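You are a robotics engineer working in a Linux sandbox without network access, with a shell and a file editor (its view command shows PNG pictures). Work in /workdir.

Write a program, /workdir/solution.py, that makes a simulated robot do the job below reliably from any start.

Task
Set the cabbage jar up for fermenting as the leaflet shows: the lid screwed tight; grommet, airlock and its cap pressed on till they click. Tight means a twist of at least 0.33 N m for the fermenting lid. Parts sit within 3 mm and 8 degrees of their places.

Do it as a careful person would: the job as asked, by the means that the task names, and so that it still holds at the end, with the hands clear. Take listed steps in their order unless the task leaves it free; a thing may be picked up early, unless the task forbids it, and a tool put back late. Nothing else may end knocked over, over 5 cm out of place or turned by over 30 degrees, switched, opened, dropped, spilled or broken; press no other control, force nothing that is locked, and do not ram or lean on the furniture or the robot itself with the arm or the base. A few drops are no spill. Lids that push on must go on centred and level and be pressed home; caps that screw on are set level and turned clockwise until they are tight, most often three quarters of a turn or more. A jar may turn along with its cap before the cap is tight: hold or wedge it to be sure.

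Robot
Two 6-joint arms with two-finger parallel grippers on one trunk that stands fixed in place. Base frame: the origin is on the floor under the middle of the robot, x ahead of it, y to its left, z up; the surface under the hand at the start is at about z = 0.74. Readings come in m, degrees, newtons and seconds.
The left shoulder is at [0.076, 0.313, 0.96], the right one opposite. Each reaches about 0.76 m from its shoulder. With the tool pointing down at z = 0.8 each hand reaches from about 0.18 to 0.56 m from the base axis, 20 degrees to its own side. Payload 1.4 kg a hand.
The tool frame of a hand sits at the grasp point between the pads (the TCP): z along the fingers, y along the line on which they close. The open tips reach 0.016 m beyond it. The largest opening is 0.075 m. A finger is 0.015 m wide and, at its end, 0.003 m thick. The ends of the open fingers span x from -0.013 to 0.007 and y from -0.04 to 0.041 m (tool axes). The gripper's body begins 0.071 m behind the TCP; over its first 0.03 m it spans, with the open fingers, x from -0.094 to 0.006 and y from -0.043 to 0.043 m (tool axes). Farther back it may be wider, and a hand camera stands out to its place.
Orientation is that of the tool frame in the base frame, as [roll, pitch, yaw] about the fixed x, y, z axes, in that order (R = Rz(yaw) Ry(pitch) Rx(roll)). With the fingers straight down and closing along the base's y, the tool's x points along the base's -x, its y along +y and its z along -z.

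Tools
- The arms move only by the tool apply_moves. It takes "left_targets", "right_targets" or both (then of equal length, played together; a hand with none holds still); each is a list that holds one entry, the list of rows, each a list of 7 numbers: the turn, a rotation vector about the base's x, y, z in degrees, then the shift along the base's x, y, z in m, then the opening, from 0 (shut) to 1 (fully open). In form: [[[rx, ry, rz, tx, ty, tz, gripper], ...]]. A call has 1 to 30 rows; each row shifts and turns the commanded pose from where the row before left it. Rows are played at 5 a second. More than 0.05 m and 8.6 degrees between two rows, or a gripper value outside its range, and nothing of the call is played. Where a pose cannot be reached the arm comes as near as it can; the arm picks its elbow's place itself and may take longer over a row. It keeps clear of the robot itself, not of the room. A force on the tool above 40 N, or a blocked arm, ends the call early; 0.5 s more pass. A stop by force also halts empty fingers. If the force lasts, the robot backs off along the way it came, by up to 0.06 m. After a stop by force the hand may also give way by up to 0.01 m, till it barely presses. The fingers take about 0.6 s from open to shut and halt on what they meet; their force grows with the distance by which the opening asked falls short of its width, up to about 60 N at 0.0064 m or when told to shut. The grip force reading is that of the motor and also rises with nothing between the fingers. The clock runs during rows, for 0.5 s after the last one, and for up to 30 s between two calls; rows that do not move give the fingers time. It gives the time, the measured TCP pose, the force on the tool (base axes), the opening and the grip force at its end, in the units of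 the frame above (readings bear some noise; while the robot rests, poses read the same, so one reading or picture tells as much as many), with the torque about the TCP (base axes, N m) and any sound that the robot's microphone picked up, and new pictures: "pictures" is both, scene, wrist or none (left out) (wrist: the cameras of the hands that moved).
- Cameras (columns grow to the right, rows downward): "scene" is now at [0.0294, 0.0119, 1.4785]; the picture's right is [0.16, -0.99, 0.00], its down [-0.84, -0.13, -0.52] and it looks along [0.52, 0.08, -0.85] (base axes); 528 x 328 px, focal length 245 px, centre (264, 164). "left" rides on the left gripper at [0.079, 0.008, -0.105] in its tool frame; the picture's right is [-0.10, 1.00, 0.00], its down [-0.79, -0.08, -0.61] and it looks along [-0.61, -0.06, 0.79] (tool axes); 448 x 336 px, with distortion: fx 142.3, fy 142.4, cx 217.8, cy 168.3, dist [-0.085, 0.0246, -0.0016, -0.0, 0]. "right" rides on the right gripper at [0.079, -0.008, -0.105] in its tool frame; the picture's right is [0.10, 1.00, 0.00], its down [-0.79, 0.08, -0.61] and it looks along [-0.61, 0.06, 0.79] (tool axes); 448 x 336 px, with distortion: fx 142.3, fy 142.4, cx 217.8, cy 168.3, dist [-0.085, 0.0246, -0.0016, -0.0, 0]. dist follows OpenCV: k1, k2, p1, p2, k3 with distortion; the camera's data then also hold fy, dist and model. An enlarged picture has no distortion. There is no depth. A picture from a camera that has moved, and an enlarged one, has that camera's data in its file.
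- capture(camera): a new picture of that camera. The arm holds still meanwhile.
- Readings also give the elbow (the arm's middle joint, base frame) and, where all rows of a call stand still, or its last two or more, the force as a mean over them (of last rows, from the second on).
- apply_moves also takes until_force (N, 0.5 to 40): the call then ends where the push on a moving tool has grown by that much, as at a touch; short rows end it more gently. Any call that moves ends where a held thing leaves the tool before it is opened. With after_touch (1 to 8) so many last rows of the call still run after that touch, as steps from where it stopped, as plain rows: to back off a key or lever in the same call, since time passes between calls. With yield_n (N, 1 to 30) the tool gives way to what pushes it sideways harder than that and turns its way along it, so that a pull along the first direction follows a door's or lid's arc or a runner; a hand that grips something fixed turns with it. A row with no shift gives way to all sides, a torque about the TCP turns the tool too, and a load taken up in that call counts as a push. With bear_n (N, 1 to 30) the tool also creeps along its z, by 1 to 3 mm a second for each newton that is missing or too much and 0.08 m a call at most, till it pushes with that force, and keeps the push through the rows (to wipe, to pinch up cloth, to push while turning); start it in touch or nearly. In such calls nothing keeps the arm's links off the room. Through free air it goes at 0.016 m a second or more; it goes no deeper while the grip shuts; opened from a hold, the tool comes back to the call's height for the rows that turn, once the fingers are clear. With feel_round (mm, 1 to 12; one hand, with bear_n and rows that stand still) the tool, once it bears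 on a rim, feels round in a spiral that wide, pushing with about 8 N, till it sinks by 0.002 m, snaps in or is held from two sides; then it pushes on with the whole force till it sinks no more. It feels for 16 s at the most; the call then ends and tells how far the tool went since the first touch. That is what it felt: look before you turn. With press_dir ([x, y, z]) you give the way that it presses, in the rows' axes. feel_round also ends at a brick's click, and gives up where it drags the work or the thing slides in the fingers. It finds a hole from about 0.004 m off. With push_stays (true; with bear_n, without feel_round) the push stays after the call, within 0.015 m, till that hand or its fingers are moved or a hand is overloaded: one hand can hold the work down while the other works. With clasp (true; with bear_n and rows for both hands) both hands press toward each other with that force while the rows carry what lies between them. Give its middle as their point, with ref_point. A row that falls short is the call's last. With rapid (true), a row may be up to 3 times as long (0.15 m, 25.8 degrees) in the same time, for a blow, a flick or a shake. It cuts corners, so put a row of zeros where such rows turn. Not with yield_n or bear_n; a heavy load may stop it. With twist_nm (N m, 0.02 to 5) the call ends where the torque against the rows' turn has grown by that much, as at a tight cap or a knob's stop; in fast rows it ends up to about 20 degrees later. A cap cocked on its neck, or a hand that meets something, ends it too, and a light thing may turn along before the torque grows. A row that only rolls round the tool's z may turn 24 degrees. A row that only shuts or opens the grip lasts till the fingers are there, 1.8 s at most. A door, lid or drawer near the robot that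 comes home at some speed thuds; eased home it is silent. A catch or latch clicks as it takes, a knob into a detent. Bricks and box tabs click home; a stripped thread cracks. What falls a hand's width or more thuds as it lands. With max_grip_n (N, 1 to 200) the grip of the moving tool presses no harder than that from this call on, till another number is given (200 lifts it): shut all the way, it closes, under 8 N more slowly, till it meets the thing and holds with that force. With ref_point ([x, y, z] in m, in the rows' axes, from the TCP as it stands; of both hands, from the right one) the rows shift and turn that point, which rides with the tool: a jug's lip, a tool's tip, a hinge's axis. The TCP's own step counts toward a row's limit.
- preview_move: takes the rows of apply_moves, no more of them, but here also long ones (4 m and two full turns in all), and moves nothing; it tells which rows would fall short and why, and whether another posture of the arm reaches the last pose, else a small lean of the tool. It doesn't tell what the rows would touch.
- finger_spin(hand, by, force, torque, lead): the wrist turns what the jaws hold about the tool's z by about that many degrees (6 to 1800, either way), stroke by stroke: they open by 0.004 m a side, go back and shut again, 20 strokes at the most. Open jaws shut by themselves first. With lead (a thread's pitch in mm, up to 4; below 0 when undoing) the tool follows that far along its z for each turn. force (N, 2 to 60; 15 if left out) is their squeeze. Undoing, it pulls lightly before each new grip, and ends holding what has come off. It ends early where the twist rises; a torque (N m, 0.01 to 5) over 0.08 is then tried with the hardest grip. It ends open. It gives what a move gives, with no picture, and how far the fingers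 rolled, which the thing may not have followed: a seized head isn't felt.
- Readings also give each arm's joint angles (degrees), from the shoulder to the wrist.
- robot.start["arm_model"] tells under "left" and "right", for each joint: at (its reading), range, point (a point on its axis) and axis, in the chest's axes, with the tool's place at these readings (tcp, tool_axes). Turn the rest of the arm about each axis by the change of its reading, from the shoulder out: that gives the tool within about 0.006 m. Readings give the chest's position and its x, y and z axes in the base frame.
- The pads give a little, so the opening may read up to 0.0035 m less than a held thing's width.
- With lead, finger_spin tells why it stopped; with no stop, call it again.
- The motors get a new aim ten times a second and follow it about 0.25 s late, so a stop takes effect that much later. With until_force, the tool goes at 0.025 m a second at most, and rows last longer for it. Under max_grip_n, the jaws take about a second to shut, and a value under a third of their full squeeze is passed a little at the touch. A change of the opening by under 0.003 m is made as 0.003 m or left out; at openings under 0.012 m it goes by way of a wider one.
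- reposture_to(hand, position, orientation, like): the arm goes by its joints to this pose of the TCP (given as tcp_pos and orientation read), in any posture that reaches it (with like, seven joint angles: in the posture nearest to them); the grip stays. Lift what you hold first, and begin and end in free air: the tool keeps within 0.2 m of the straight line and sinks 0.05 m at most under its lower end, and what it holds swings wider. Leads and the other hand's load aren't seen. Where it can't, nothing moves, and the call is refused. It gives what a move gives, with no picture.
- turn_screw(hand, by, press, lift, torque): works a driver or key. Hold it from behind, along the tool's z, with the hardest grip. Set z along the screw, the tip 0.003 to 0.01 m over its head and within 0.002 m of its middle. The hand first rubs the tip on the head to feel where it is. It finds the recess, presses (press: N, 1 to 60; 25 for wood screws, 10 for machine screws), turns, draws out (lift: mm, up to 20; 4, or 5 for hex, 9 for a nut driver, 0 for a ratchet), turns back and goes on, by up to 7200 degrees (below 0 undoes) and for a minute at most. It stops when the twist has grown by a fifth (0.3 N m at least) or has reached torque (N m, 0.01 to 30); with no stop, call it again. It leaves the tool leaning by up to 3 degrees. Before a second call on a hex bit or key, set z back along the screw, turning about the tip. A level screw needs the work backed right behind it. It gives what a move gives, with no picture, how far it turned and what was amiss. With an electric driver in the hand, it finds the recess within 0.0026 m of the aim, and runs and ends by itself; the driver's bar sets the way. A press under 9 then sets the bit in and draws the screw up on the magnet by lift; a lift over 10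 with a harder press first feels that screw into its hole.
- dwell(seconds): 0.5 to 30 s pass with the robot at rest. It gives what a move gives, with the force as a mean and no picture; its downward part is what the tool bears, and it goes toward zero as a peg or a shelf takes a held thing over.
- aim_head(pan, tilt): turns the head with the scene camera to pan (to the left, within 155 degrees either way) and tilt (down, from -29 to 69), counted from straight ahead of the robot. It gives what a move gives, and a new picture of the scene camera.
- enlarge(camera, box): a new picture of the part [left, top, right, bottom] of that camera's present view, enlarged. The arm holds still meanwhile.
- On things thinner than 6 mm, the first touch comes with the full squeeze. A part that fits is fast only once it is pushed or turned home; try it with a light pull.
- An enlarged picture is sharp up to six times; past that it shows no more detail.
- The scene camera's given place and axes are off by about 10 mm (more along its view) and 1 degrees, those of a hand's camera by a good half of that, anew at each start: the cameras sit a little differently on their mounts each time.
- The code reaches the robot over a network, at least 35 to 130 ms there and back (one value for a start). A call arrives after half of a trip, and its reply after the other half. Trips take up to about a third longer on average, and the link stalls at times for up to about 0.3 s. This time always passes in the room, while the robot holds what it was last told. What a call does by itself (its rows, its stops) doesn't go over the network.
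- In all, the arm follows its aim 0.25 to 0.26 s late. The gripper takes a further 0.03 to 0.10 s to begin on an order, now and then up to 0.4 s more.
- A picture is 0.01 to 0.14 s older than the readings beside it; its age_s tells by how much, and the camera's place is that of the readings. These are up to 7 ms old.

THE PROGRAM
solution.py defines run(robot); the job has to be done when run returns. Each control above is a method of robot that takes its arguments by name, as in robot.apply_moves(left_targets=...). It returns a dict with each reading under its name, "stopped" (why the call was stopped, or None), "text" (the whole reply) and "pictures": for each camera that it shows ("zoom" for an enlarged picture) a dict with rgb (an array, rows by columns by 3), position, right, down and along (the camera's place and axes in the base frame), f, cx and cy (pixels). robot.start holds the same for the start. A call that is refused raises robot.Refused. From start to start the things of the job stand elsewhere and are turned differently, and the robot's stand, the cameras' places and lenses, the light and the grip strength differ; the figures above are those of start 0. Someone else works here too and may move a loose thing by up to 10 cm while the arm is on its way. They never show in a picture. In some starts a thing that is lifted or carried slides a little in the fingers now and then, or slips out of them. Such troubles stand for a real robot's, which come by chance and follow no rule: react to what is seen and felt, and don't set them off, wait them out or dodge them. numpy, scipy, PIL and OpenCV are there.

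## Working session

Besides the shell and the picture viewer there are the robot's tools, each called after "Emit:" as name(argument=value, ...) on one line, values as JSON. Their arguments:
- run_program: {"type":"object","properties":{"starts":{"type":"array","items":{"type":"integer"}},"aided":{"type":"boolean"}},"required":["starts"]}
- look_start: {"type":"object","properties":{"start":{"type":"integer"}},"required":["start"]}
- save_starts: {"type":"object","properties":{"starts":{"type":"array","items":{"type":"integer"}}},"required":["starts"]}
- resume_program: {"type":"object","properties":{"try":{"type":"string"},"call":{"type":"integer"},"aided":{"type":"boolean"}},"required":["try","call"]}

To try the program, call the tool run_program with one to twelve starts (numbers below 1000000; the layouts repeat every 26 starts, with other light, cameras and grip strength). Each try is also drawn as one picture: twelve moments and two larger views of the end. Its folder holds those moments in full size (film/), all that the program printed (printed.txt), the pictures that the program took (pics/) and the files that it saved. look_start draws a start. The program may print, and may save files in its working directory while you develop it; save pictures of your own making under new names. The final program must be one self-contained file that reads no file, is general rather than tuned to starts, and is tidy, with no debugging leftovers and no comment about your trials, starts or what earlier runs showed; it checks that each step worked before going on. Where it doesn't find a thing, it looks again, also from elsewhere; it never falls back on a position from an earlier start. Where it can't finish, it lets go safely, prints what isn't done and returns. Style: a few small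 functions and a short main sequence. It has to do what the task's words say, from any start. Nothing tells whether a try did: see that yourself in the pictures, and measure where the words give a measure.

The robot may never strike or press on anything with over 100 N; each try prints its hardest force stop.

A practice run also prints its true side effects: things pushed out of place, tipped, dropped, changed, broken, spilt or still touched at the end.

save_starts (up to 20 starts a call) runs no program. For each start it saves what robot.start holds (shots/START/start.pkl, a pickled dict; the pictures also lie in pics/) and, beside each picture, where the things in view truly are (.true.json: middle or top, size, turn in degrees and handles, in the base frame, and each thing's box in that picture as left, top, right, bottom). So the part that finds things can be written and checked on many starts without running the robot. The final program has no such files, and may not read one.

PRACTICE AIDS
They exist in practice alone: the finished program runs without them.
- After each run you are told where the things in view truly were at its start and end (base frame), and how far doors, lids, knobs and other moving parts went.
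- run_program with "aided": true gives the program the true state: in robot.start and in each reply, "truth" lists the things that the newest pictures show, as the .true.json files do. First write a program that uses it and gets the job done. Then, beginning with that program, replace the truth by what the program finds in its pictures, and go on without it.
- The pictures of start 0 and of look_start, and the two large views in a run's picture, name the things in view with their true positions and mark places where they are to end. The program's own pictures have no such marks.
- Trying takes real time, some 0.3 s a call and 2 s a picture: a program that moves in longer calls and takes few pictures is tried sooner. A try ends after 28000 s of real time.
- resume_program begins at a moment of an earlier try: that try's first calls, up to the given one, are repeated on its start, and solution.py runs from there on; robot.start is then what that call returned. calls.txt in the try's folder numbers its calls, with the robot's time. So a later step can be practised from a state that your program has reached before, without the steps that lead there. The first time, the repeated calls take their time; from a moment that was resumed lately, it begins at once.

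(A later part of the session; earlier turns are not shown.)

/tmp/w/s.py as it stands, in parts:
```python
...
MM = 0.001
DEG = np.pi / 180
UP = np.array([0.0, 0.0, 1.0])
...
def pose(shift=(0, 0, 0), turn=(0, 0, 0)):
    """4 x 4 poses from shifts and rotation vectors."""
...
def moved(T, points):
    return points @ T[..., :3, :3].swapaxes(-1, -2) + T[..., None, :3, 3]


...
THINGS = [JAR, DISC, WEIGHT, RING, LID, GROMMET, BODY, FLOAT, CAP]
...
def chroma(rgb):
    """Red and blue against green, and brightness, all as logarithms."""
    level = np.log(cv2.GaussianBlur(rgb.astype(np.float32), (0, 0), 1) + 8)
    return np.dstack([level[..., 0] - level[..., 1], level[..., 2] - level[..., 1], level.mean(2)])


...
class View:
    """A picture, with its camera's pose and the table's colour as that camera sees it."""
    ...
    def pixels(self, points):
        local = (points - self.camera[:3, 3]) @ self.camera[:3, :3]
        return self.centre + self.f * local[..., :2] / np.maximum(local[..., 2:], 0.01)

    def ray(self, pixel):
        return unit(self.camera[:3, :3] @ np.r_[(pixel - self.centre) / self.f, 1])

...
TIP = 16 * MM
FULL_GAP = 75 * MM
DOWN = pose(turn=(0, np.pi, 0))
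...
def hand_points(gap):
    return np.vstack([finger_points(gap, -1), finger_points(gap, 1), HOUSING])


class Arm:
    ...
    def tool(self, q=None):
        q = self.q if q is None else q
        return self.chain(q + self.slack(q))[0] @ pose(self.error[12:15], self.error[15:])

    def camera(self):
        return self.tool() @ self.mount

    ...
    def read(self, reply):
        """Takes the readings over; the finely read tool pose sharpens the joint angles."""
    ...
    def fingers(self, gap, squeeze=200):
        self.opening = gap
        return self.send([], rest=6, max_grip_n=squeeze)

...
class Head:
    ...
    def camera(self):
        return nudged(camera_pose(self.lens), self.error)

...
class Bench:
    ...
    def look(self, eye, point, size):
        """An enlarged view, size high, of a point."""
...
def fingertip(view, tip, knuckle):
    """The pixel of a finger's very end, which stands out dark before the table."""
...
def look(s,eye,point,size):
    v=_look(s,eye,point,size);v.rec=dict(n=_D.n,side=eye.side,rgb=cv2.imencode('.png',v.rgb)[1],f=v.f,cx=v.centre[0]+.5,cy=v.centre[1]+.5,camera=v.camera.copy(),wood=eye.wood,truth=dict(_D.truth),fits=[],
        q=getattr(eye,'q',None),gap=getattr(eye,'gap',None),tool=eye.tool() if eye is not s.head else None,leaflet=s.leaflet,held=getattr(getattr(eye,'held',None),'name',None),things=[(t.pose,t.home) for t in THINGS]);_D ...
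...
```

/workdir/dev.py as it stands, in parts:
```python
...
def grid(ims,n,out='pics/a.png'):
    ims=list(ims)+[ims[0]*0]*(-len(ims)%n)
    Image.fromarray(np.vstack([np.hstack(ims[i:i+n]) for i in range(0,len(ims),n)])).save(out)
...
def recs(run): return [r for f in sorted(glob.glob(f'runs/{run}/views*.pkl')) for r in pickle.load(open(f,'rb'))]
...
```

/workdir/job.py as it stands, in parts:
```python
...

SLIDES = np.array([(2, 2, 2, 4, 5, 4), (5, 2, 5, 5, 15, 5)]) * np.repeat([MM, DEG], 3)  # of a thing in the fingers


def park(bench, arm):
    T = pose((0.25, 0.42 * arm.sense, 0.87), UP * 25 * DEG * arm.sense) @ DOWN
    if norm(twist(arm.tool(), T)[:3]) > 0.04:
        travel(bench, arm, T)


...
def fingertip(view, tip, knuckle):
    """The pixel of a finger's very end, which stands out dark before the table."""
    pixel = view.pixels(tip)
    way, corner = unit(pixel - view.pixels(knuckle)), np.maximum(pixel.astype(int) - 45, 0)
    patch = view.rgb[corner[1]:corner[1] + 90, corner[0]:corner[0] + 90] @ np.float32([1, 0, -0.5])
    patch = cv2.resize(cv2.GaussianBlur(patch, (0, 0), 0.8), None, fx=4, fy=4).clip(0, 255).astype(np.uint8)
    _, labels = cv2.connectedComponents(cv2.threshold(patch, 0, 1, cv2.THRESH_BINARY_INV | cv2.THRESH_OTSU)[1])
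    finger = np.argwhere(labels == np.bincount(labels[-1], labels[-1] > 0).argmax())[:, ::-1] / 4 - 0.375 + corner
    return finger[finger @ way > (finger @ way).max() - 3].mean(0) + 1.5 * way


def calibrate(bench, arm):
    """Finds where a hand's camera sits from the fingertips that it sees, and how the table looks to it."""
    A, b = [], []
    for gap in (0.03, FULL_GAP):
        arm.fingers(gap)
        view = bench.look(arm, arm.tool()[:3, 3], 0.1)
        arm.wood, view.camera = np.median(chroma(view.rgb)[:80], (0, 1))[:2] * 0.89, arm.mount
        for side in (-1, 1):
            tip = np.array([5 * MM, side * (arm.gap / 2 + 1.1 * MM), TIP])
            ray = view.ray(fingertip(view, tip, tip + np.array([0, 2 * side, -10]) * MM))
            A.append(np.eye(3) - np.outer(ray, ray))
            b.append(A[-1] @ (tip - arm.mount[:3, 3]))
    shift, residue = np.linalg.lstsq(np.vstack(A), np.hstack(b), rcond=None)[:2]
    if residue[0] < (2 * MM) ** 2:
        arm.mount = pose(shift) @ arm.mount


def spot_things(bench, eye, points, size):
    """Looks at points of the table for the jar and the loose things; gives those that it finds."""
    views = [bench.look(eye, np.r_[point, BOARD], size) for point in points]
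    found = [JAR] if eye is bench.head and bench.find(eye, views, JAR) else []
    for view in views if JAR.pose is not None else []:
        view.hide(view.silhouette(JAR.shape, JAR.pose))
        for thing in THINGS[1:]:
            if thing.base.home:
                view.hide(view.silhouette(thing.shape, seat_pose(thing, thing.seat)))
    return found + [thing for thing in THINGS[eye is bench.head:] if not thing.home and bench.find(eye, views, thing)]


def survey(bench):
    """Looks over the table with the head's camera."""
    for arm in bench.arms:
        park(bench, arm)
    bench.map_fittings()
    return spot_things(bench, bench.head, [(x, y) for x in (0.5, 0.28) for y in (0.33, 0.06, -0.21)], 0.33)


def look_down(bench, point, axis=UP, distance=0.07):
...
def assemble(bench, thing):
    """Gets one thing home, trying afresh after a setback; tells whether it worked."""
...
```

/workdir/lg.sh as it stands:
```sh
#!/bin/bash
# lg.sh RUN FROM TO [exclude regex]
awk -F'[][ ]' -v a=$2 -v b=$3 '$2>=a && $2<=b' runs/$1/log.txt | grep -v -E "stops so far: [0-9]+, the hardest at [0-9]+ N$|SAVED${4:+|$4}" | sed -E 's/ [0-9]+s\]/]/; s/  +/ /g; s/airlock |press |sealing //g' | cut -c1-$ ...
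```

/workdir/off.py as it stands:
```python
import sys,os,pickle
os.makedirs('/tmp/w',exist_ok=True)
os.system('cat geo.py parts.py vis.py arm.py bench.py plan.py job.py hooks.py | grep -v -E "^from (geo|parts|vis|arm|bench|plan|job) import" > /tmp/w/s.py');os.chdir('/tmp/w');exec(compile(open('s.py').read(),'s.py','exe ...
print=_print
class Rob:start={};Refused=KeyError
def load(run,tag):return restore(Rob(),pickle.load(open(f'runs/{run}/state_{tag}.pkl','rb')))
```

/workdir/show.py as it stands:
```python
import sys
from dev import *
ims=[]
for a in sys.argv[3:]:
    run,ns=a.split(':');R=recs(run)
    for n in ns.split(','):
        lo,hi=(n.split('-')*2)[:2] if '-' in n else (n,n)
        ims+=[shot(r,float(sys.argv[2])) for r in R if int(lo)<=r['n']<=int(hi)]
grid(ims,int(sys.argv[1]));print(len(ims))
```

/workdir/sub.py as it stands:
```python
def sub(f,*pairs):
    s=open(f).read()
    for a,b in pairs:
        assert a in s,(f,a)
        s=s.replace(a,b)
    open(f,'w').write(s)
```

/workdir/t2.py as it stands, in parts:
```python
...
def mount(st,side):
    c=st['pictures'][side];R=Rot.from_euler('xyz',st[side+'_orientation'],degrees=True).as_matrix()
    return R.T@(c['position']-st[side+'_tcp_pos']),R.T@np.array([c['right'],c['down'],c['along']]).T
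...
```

View /workdir/pics/a.png

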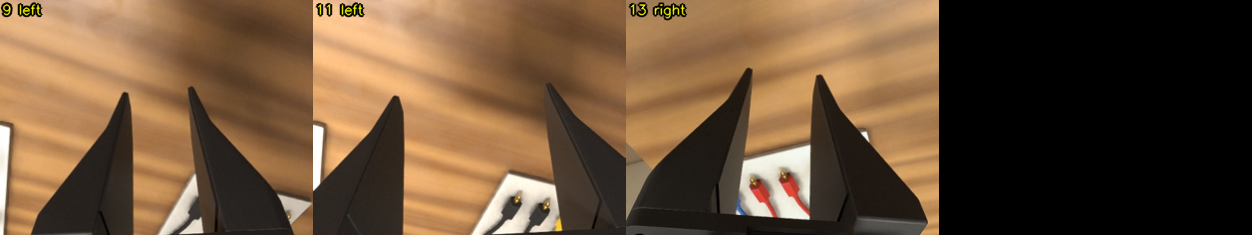

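```bash
cd /workdir && cat > t62a.py <<'END'
import glob,pickle
out={}
for f in sorted(glob.glob('runs/0[34]*_start*/views_000.pkl')):
    R=pickle.load(open(f,'rb'))[:4]
    if [r['side'] for r in R]==['left']*2+['right']*2 and R[0]['n']<20:out[f.split('/')[1].split('_')[1]]=R
pickle.dump(out,open('calib.pkl','wb'));print(len(out))
END
python t62a.py
cat > t62.py <<'END'
exec(open('off.py').read())
import dev
D=pickle.load(open('calib.pkl','rb'));res=[];ims=[]
for k,R in D.items():
  for s in (0,2):
    A,b,cr=[],[],[]
    for r in R[s:s+2]:
        v=View(dict(r,rgb=cv2.imdecode(r['rgb'],1)),inv(r['tool'])@r['camera'],(0,0))
        for side in(-1,1):
            tip=np.array([5*MM,side*(r['gap']/2+1.1*MM),TIP]);p=fingertip(v,tip,tip+np.array([0,2*side,-10])*MM);ray=v.ray(p)
            A.append(np.eye(3)-np.outer(ray,ray));b.append(A[-1]@(tip-v.camera[:3,3]))
            c=v.pixels(tip).astype(int);im=np.pad(v.rgb,((50,50),(50,50),(0,0)))[c[1]+5:c[1]+95,c[0]+5:c[0]+95].copy();cv2.circle(im,tuple(np.round(p-c+45).astype(int).tolist()),1,(0,255,255),-1);cr.append(im)
    x,e=np.linalg.lstsq(np.vstack(A),np.hstack(b),rcond=None)[:2];res.append((e[0]**.5*1000,k,s,np.hstack(cr),x*1000))
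pickle.dump({(r[1],r[2]):(r[0],r[4]) for r in res},open(sys.argv[1],'wb'))
res.sort(key=lambda r:-r[0]);print(*['%.2f'%r[0] for r in res]);print([(r[1],r[2]) for r in res[:12]]);dev.grid([r[3] for r in res[:12]],3)
END
python t62.py /tmp/c0.pkl
```

```text
59
18.31 16.62 16.44 16.07 14.31 1.16 1.02 1.02 1.01 0.93 0.90 0.87 0.86 0.85 0.82 0.78 0.77 0.77 0.72 0.70 0.70 0.69 0.68 0.66 0.66 0.63 0.63 0.62 0.61 0.60 0.59 0.59 0.59 0.58 0.57 0.57 0.57 0.57 0.56 0.56 0.55 0.54 0.53 0.53 0.52 0.51 0.51 0.51 0.51 0.50 0.50 0.50 0.50 0.49 0.49 0.49 0.46 0.46 0.45 0.45 0.45 0.45 0.44 0.43 0.43 0.42 0.42 0.41 0.41 0.41 0.41 0.40 0.40 0.39 0.39 0.38 0.38 0.38 0.38 0.38 0.37 0.37 0.36 0.35 0.34 0.34 0.34 0.34 0.34 0.33 0.33 0.32 0.31 0.31 0.31 0.31 0.30 0.30 0.30 0.29 0.28 0.28 0.26 0.26 0.26 0.26 0.25 0.25 0.25 0.24 0.23 0.22 0.22 0.22 0.19 0.14 0.12 0.12
[('start68', 0), ('start43', 0), ('start48', 0), ('start116', 0), ('start16', 0), ('start31', 0), ('start13', 0), ('start109', 0), ('start118', 0), ('start50', 2), ('start111', 2), ('start21', 2)]
```

View /workdir/pics/a.png

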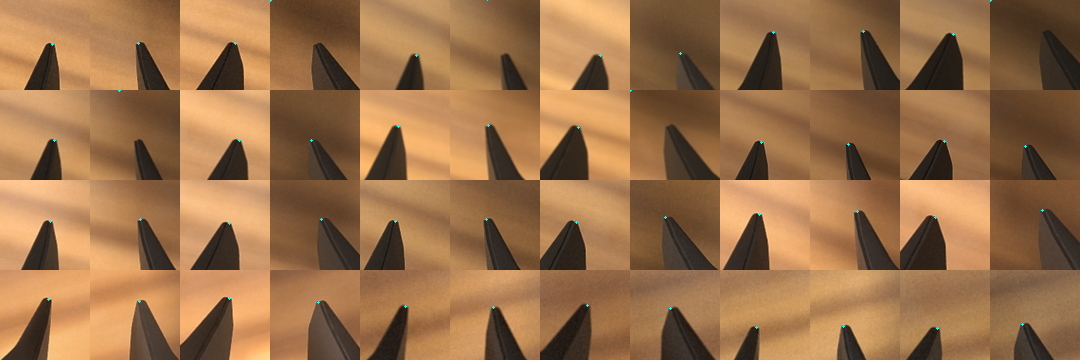

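```bash
cd /workdir && cp job.py /tmp/job0.py && cat > cmp.py <<'END'
import pickle,sys,numpy as np
np.set_printoptions(precision=2,suppress=True)
a,b=(pickle.load(open(f,'rb')) for f in('/tmp/c0.pkl',sys.argv[1]))
d=np.array([b[k][1]-a[k][1] for k in a if max(a[k][0],b[k][0])<2]);u=np.array([-.52,0,.854]);B=np.array([u,[0,1,0],np.cross(u,[0,1,0])]);d=d@B.T
e=np.array([v[0] for v in b.values()]);print('along,y,across mean',d.mean(0),'sd',d.std(0),'resid med %.2f'%np.median(e),np.sort(e)[-6:])
END
for v in 1 2 3; do cp /tmp/job0.py job.py; python - $v <<'END'
import sys
from sub import sub
old="""    patch = view.rgb[corner[1]:corner[1] + 90, corner[0]:corner[0] + 90] @ np.float32([1, 0, -0.5])
    patch = cv2.resize(cv2.GaussianBlur(patch, (0, 0), 0.8), None, fx=4, fy=4).clip(0, 255).astype(np.uint8)
"""
new={'1':"""    patch = chroma(view.rgb[corner[1]:corner[1] + 90, corner[0]:corner[0] + 90]) @ np.float32([1, -1, 0])
    patch = cv2.normalize(cv2.resize(patch, None, fx=4, fy=4), None, 0, 255, cv2.NORM_MINMAX, cv2.CV_8U)
""",'2':"""    patch = chroma(view.rgb[corner[1]:corner[1] + 90, corner[0]:corner[0] + 90]) @ np.float32([1, -1, 0.3])
    patch = cv2.normalize(cv2.resize(patch, None, fx=4, fy=4), None, 0, 255, cv2.NORM_MINMAX, cv2.CV_8U)
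""",'3':"""    warmth = cv2.GaussianBlur(view.rgb @ np.float32([1, 0, -0.5]), (0, 0), 0.8).clip(1)
    patch = (warmth / cv2.morphologyEx(warmth, cv2.MORPH_CLOSE, np.ones((3, 51))))[corner[1]:corner[1] + 90, corner[0]:corner[0] + 90]
    patch = cv2.resize(255 * patch, None, fx=4, fy=4).astype(np.uint8)
"""}[sys.argv[1]]
sub('job.py',(old,new))
END
python t62.py /tmp/c$v.pkl >/dev/null; python cmp.py /tmp/c$v.pkl; cp job.py /tmp/job$v.py; done
```

```text
along,y,across mean [ 1.32  0.16 -0.68] sd [0.38 0.11 0.2 ] resid med 0.63 [1.25 1.27 1.28 1.31 1.34 1.42]
along,y,across mean [ 0.91  0.09 -0.4 ] sd [0.17 0.05 0.1 ] resid med 0.53 [0.98 1.   1.07 1.08 1.19 1.19]
along,y,across mean [ 0.01 -0.01  0.01] sd [0.19 0.02 0.03] resid med 0.52 [18.58 19.32 19.62 21.06 21.43 25.92]
```

```bash
cd /workdir && cp /tmp/job2.py job.py && python - <<'END'
from sub import sub
sub('job.py',("+ 1.5 * way","+ 2.8 * way"),("which stands out dark before the table","which stands out grey and dark before the wood"))
s=open('job.py').read()
a=s.index("def calibrate");b=s.index("def spot_things")
s=s[:a]+'''def calibrate(bench, arm, place):
    """Finds where a hand's camera sits from the fingertips that it sees, and how the table looks to it; tells whether that worked."""
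    park(bench, arm, place)
    A, b = [], []
    for gap in (0.03, FULL_GAP):
        arm.fingers(gap)
        view = bench.look(arm, arm.tool()[:3, 3], 0.1)
        arm.wood, view.camera = np.median(chroma(view.rgb)[:80], (0, 1))[:2] * 0.89, arm.mount
        for side in (-1, 1):
            tip = np.array([5 * MM, side * (arm.gap / 2 + 1.1 * MM), TIP])
            ray = view.ray(fingertip(view, tip, tip + np.array([0, 2 * side, -10]) * MM))
            A.append(np.eye(3) - np.outer(ray, ray))
            b.append(A[-1] @ (tip - arm.mount[:3, 3]))
    shift, residue = np.linalg.lstsq(np.vstack(A), np.hstack(b), rcond=None)[:2]
    if agrees := residue[0] < (2 * MM) ** 2:
        arm.mount = pose(shift) @ arm.mount
    return agrees


'''+s[b:]
open('job.py','w').write(s)
sub('job.py',('''def park(bench, arm):
    T = pose((0.25, 0.42 * arm.sense, 0.87), UP * 25 * DEG * arm.sense) @ DOWN
''','''def park(bench, arm, place=PARKING[0]):
    T = pose(place * (1, arm.sense, 1), UP * 25 * DEG * arm.sense) @ DOWN
'''),("SLIDES = np.array(","PARKING = np.array([(0.25, 0.42, 0.87), (0.27, 0.33, 0.87), (0.23, 0.5, 0.84)])  # places for the left hand\nSLIDES = np.array("),
('''    for arm in bench.arms:
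        calibrate(bench, arm)
    for thing in THINGS:
        bench.mishaps.clear()
        if not assemble(bench, thing):
''','''    ready = all(any(calibrate(bench, arm, place) for place in PARKING) for arm in bench.arms)
    for thing in THINGS:
        bench.mishaps.clear()
        if not (ready and assemble(bench, thing)):
'''))
END
python t62.py /tmp/c4.pkl >/dev/null; python cmp.py /tmp/c4.pkl; W=150 ./lg.sh 048_start111 560 600 "push|gap 55|see .* (lid|grom)" | head -20;echo; W=150 ./lg.sh 048_start120 490 620 "push|gap 55" | head -50
```

```text
along,y,across mean [-0.23  0.09 -0.05] sd [0.18 0.04 0.1 ] resid med 0.52 [0.98 1.01 1.07 1.09 1.19 1.21]
[562] >> apply_moves heard: snap
[563] ## body disc [2.0 0.0] foot 100 tilt 0 weight [2.0 1.0] foot 104 tilt 0 jar [0.257, -0.022, 0.811]
[577] see right body q 0.73 step 2.1 err [-1.5 -3.0 0.3] tilt 89.3/90
[578] route body right tilt 60 grip 55 9 q [ 40.3 77.8 35.6 70.7 116.0 -56.7] spare None 7.9s
[582] see right body q 0.82 step 1.4 err [ 0.1 -3.3 -0.4] tilt 90.1/90
[584] see right body q 0.77 step 0.8 err [-0.1 -3.4 -0.3] tilt 89.7/90
[584] grasp right body gap 50.6
[584] !! body: a pose is out of reach
[600] see right body q 0.74 step 0.1 err [-0.2 -3.4 -0.1] tilt 89.4/90

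[490] see right grommet q 0.84 step 1.2 err [10.1 -6.1 1.8] tilt 0.4/0
[496] >> apply_moves heard: snap
[497] ## body disc [-1.0 -2.0] foot 100 tilt 0 weight [-1.0 -1.0] foot 104 tilt 0 jar [0.248, -0.012, 0.811]
[511] see right body q 0.78 step 4.1 err [ 7.9 -8.0 -1.4] tilt 91.7/92
[512] route body left tilt 60 grip 55 9 q [ 56.3 81.2 32.4 70.1 125.5 -60.9] spare None 6.0s
[517] see left body q 0.72 step 0.4 err [ 8.4 -8.1 -1.3] tilt 91.6/92
[519] see left body q 0.74 step 6.1 err [ 9.4 -5.1 4.1] tilt 89.8/90
[519] grasp left body gap 49.6
[519] !! body: a pose is out of reach
[535] see right body q 0.80 step 1.2 err [ 8.0 -5.3 0.8] tilt 91.2/90
[536] route body left tilt 75 grip 55 9 q [ 51.7 69.8 48.2 56.6 112.2 -58.0] spare None 22.6s
[541] see left body q 0.78 step 0.7 err [ 8.5 -6.0 0.9] tilt 91.0/90
[543] see left body q 0.82 step 0.7 err [ 8.0 -5.4 0.9] tilt 91.1/90
[551] grasp left body gap 35.5
[553] sight body q 0.74 0.74 moved [-0.4 -0.4 -1.1] 0.7 deg tilt 91.0
[556] sight body q 0.65 0.62 0.43 0.35 moved [ 0.1 -0.1 -0.1] 1.5 deg tilt 1.7 off [-0.7 0.1 55.3] TRUE rel [-4.0 -2.0] foot 215 tilt 2
[557] SEEK lid True [-7.7 0.1 1.4] err [ 6.1 -6.7 -0.1] tilt 0.0/0
[560] sight body q 0.67 0.61 0.40 0.25 moved [-0.0 -0.1 -0.1] 0.8 deg tilt 0.7 off [ 1.5 -0.9 55.8] TRUE rel [-6.0 -2.0] foot 214 tilt 2
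[561] SEEK lid True [ 1.4 -11.9 16.0] err [ 6.8 -30.9 -0.1] tilt 0.0/0
[564] sight body q 0.65 0.66 0.36 0.29 moved [ 0.5 0.2 -2.6] 6.3 deg tilt 6.5 off [ 4.3 3.6 47.5] TRUE rel [ -2.0 -22.0] foot 201 tilt 2
[565] SEEK lid False [0.0 0.0 0.0] err [ 6.8 -30.9 -0.1] tilt 0.0/0
[565] !! body: the jar is not where it was
[567] sight body q 0.59 0.66 moved [-0.3 0.0 2.3] 7.4 deg tilt 0.6
[583] see scene jar q 0.60 step 24.2 err [ 24.2 -14.0 0.0] tilt 0.0/0
[587] see left body q 0.81 step 2.5 err [16.0 -1.5 -1.4] tilt 89.8/90
[588] route body left tilt 60 grip 55 9 q [33.2 55.4 87.3 70.5 94.7 -7.3] spare None 2.0s
[591] see left body q 0.79 step 1.0 err [17.0 -1.2 -1.0] tilt 89.6/90
[593] see left body q 0.79 step 1.7 err [18.5 -0.8 -1.3] tilt 90.7/90
[598] grasp left body gap 34.4
[600] sight body q 0.77 0.77 moved [-1.6 0.0 -0.1] 0.3 deg tilt 90.9
[603] see left lid q 0.70 step 11.8 err [25.2 -1.8 -0.0] tilt 0.0/0
[603] see left grommet q 0.84 step 0.6 err [24.6 -2.0 -0.0] tilt 0.0/0
[603] sight body q 0.82 0.84 0.70 0.84 moved [0.2 0.1 0.2] 1.0 deg tilt 2.1 off [14.8 -4.6 43.7] TRUE rel [16.0 -5.0] foot 199 tilt 2
[607] see left lid q 0.84 step 7.9 err [16.7 -1.5 -0.0] tilt 0.0/0
[607] see left grommet q 0.95 step 0.7 err [16.2 -1.9 -0.0] tilt 0.0/0
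[607] sight body q 0.82 0.82 0.84 0.95 moved [-0.2 0.1 0.5] 0.1 deg tilt 2.3 off [ 1.5 -0.9 32.4] TRUE rel [0.0 2.0] foot 188 tilt 3
[610] see left lid q 0.83 step 2.8 err [13.8 -3.3 -0.0] tilt 0.0/0
[610] see left grommet q 0.92 step 0.2 err [13.7 -3.1 -0.0] tilt 0.0/0
[610] sight body q 0.76 0.65 0.83 0.92 moved [ 0.4 -0.1 -0.4] 0.7 deg tilt 0.6 off [-0.1 -1.2 26.7] TRUE rel [0.0 0.0] foot 182 tilt 1
[613] sight body q 0.79 0.77 moved [-0.4 0.2 0.7] 1.0 deg tilt 1.3
[614] let go body [ 0.7 -1.6 5.9] TRUE rel [ 1.0 -1.0] foot 161 tilt 2
```

```bash
cd /workdir && python - <<'END'
from sub import sub
sub('job.py',("+ 2.8 * way","+ 2.7 * way"))
END
python show.py 4 0.62 048_start120:556,557,560,561 048_start121:131-135,524-531; W=150 ./lg.sh 048_start121 125 136 "push|gap 55";W=150 ./lg.sh 048_start121 515 550 "push|gap 55"; W=150 ./lg.sh 048_start118 915 960 "push|gap 55|see .* (lid|body)"
```

```text
9
[131] see left weight q 0.74 step 2.4 err [-3.9 -4.1 1.2] tilt 0.9/0
[132] route weight left tilt 16 grip 28 5 q [15.8 59.8 57.7 45.7 98.5 13.0] spare None 3.3s
[134] MOVED stoneware weight [0.569, 0.177, 0.764] [0.48, 0.185, 0.764]
[135] !! weight: the weight is not where it was
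[521] see right body q 0.74 step 0.4 err [-4.7 -7.7 -0.0] tilt 89.8/90
[522] route body right tilt -90 grip 55 9 q [ 17.2 60.2 61.3 59.2 84.5 -25.4] spare [ 0.7 -0.7 0.0] 9.7s
[525] see right body q 0.82 step 0.7 err [-3.9 -7.8 -0.2] tilt 89.9/90
[527] see right body q 0.80 step 0.3 err [-3.6 -7.7 -0.2] tilt 89.9/90
[529] grasp right body gap 34.7
[531] !! body: the body has slipped
[532] >> apply_moves stopped in row 1 (right hand): the held thing left the tool; the commanded pose is now the measured one
[917] see right cap q 0.67 step 0.1 err [-19.4 11.3 -0.9] tilt 12.7/13
[919] see right cap q 0.67 step 0.2 err [-19.4 11.2 -0.9] tilt 12.7/13
[921] grasp right cap gap 40.4
[923] sight cap q 0.71 0.71 moved [-1.1 -0.0 0.6] 0.9 deg tilt 14.4
[926] sight cap q 0.79 0.79 0.75 0.64 moved [ 1.2 -0.1 -1.9] 2.0 deg tilt 2.0 off [ 4.7 -4.5 114.2] TRUE rel [ 5.0 -3.0] foot 271 tilt 1
[928] sight cap q 0.74 0.74 0.82 0.61 moved [ 0.2 -0.1 -0.3] 0.3 deg tilt 1.8 off [-0.8 -1.3 95.5] TRUE rel [0.0 1.0] foot 252 tilt 4
[934] sight cap q 0.81 0.80 0.78 0.58 moved [-0.0 0.0 0.0] 0.1 deg tilt 0.9 off [-1.3 -1.4 87.4] TRUE rel [-1.0 0.0] foot 244 tilt 3
[939] >> apply_moves stopped in row 5 (right hand): it sank and bears again, or is held from two sides; the commanded pose is now the measured one
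[941] sight cap q 0.90 0.92 moved [ 3.0 0.2 -1.7] 17.5 deg tilt 17.0
[941] !! cap: the cap goes in askew
[944] sight cap q 0.88 0.87 moved [3.5 0.1 3.6] 0.7 deg tilt 17.0
[948] MOVED cap [0.31, -0.194, 0.775] [0.312, -0.192, 0.748]
```

View /workdir/pics/a.png

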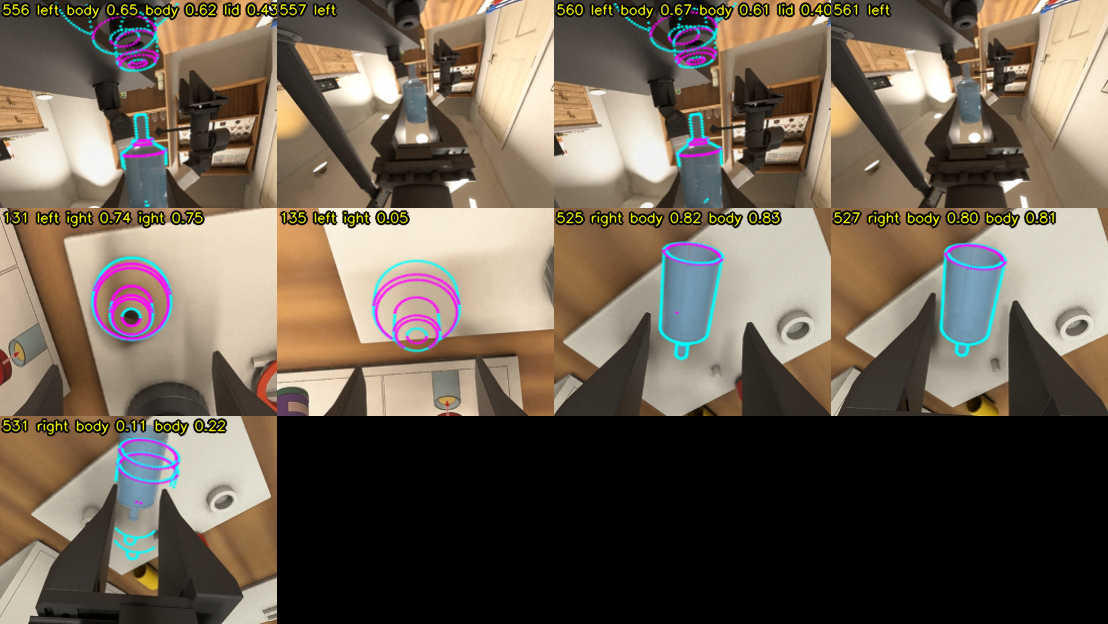

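```bash
cd /workdir && python - <<'END'
from dev import *
for run in sorted(glob.glob('runs/04[268]_*')):
  last={}
  for r in recs(run[5:]):
    for k,t in r['truth'].items():
        if 'hose' in k or 'leaflet' in k or 'board' in k:
            key=(k,round(t['centre'][1],2)) if 'plug' in k else k
            v=(t['centre'],t.get('turn',t.get('yaw')),t.get('tilt'))
            if key in last and last[key][1]!=v and 'plug' in k:print(run[5:],last[key][0],r['n'],k,last[key][1],v)
            last[key]=(r['n'],v)
print(r['truth']['green hose plug'])
END
```

```text
048_start119 434 442 green hose plug ([0.438, -0.351, 0.756], -15.0, 90) ([0.438, -0.351, 0.756], -14.0, 90)
048_start119 434 442 red hose plug ([0.438, -0.391, 0.756], 5.0, 90) ([0.438, -0.391, 0.756], 4.0, 90)
048_start119 424 447 green hose plug ([0.438, -0.313, 0.756], 10.0, 90) ([0.438, -0.313, 0.756], 11.0, 90)
048_start119 499 509 green hose plug ([0.438, -0.351, 0.756], -14.0, 90) ([0.438, -0.351, 0.756], -25.0, 90)
048_start119 499 509 red hose plug ([0.438, -0.429, 0.756], -19.0, 90) ([0.438, -0.429, 0.756], -17.0, 90)
048_start119 489 565 green hose plug ([0.438, -0.313, 0.756], 11.0, 90) ([0.438, -0.313, 0.756], 21.0, 90)
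048_start119 489 565 red hose plug ([0.438, -0.391, 0.756], 4.0, 90) ([0.438, -0.391, 0.756], 0.0, 90)
{'name': 'green hose plug', 'centre': [0.438, -0.413, 0.756], 'size': [0.016, 0.018, 0.04], 'yaw': 10.0, 'tilt': 90, 'foot_top_z': [0.748, 0.764]}
```

```bash
cd /workdir && W=150 ./lg.sh 048_start119 430 448 "push|gap 55|see .* (lid)"; W=150 ./lg.sh 048_start119 486 512 "push|gap 55|see .* (lid)"; python - <<'END'
exec(open('off.py').read())
import dev
for r in dev.recs('048_start119'):
    if r['side']!='scene' and (424<=r['n']<=447 or 489<=r['n']<=512):
        T=r['tool'];p=moved(T,hand_points(r['gap']));print(r['n'],r['side'],r['q']/DEG,T[:3,3]*1000,'low',p[p[:,2].argmin()]*1000)
END
sed -n '434,442p;499,509p' runs/048_start119/calls.txt | tr '\n' ';'; grep -E "^(43[5-9]|44[01]|50[0-8]) " runs/048_start119/lags.txt | cut -d' ' -f1-15,22-
```

```text
[432] see right grommet q 0.95 step 1.2 err [3.3 0.3 0.7] tilt 0.6/0
[434] see right grommet q 0.94 step 0.1 err [3.3 0.2 0.6] tilt 0.5/0
[439] >> apply_moves stopped in row 3 (right hand): the held thing left the tool; the commanded pose is now the measured one
[440] grasp right grommet gap 23.8
[441] MOVED body [0.589, -0.081, 0.766] [0.672, -0.265, 0.758]
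[442] sight grommet q 0.75 0.79 moved [-3.6 0.0 3.6] 0.4 deg tilt 0.5
[445] sight grommet q 0.74 0.75 0.78 moved [0.0 0.2 0.1] 0.4 deg tilt 0.6 off [-2.3 -0.5 67.2] TRUE rel [-2.0 -1.0] foot 196 tilt 0
[447] sight grommet q 0.80 0.83 0.78 moved [ 1.9 -0.2 -3.0] 0.5 deg tilt 3.0 off [ 0.4 -0.7 50.7] TRUE rel [1.0 0.0] foot 178 tilt 3
[489] see scene body q 0.85 step 213.8 err [ 8.7 -1.2 0.7] tilt 91.5/90
[493] see right body q 0.84 step 1.6 err [ 8.2 -0.0 0.9] tilt 90.7/90
[494] route body right tilt -45 grip 55 9 q [ 0.6 58.7 77.6 -1.6 78.7 -8.0] spare None 9.2s
[497] see right body q 0.78 step 4.5 err [ 5.6 -2.6 0.9] tilt 90.1/90
[499] see right body q 0.82 step 1.2 err [ 4.4 -2.2 0.7] tilt 89.9/90
[507] grasp right body gap 34.7
[509] sight body q 0.87 0.89 moved [1.1 0.2 1.3] 0.8 deg tilt 87.1
428 right [ 32.66  47.77  70.49  61.60  89.18 -11.21] [420.70 -81.89 830.56] low [ 452.33 -106.27  814.25]
432 right [30.09 40.59 86.43 45.04 89.00  1.40] [421.71 -89.36 814.46] low [ 435.45 -115.80  797.69]
434 right [30.47 41.84 89.44 39.85 89.19 -0.20] [419.61 -87.26 791.98] low [405.10 -69.51 775.40]
442 right [30.29 39.42 85.78 45.78 89.30  0.60] [424.55 -87.52 824.20] low [ 429.90 -100.93  807.46]
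445 right [55.00 15.48 88.43 66.86 89.66  2.00] [257.46 -18.81 967.69] low [267.74 -28.98 950.98]
447 right [55.06 13.59 95.13 59.31 90.37  2.02] [259.93 -18.18 947.83] low [245.99 -10.65 931.11]
493 right [  1.17  56.91  59.46  31.34  82.08 -10.80] [ 642.58 -275.61  818.73] low [ 657.12 -313.00  802.35]
497 right [ 0.56 54.53 76.29  4.99 78.84 -8.27] [ 660.59 -271.01  798.32] low [ 675.46 -297.72  782.71]
499 right [ 0.63 55.85 78.13  0.41 79.01 -7.91] [ 659.51 -269.94  782.09] low [ 673.20 -294.62  766.56]
509 right [ 0.62 53.25 77.29  6.80 79.59 -7.85] [ 649.05 -271.54  798.72] low [ 660.11 -288.93  782.90]
434 761.2 s enlarge;435 763.0 s apply_moves;436 764.2 s apply_moves;437 765.4 s apply_moves;438 766.6 s apply_moves;439 767.8 s apply_moves;440 768.6 s reposture_to;441 770.8 s apply_moves;442 770.9 s enlarge;499 862.3 s enlarge;500 867.5 s apply_moves;501 868.7 s apply_moves;502 869.9 s apply_moves;503 871.1 s apply_moves;504 872.3 s apply_moves;505 873.5 s apply_moves;506 874.7 s apply_moves;507 877.3 s apply_moves;508 879.5 s apply_moves;509 879.6 s enlarge;435 r 3 30.47 41.84 89.44 39.85 89.19 -0.20 0.26 2.04 0.82 -2.73 0.34 0.54 0.28 1.53 0.71 -1.15 0.99 1.01
436 r 1 30.53 43.83 90.24 37.18 89.60 0.47 0.10 0.00 0.00 0.00 -0.26 0.12 0.34 -0.26 -0.20 0.14 -0.80 0.72
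437 r 1 30.51 43.78 90.15 37.12 89.32 0.91 0.10 0.23 0.00 0.00 0.00 -0.22 0.36 1.12 -0.31 0.05 0.02 -0.85
438 r 1 30.55 44.40 90.18 37.14 89.40 0.63 0.09 -0.38 -0.14 0.19 0.00 0.00 0.48 -2.46 -0.84 0.82 0.11 0.00
441 r 6 30.45 44.00 89.63 37.80 89.30 0.64 0.00 -4.45 -3.43 7.86 0.00 0.00 0.23 -2.25 -0.55 0.85 0.11 0.01
500 r 4 0.63 55.85 78.13 0.41 79.01 -7.91 -0.07 2.46 -0.03 -2.17 0.28 -0.11 -0.41 2.00 -0.13 -1.02 0.83 -0.62
501 r 1 0.57 57.86 78.15 -2.26 79.08 -8.08 0.00 0.38 0.09 0.32 0.26 0.10 -0.10 1.83 0.87 1.48 0.98 0.74
502 r 1 0.68 58.28 78.14 -2.17 79.12 -7.96 0.00 0.00 0.00 0.37 0.67 0.27 0.09 -0.10 0.01 1.80 1.59 0.98
503 r 1 0.59 58.21 78.11 -2.20 79.12 -7.90 0.00 0.00 0.00 0.53 0.30 0.00 -0.01 -0.14 -0.03 2.21 1.42 0.22
504 r 1 0.60 58.19 78.11 -2.19 79.39 -7.98 0.00 0.11 0.00 0.40 0.00 0.00 -0.11 1.86 -0.05 2.45 0.26 0.15
505 r 1 0.72 58.28 78.14 -2.18 79.41 -7.99 0.00 0.00 0.00 0.38 0.54 0.41 0.10 -0.07 0.02 2.64 1.57 1.15
506 r 1 0.62 58.20 78.10 -2.12 79.79 -7.82 0.00 0.10 0.00 0.35 -0.26 0.00 -0.06 1.89 -0.10 2.92 -0.85 0.31
508 r 6 0.65 58.25 78.16 -1.17 79.50 -7.89 0.00 -5.34 -1.15 6.44 0.00 0.00 0.03 -2.50 -1.17 1.28 0.25 0.20
```

```bash
cd /workdir && ./mk.sh && python -c "import solution" && awk 'length>140{print FILENAME":"FNR}' solution.py; python -m pyflakes solution.py 2>/dev/null; wc -l solution.py; mkdir -p bak049 && cp geo.py parts.py vis.py arm.py bench.py plan.py job.py solution.py bak049/
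```

```text
1583 solution.py
```

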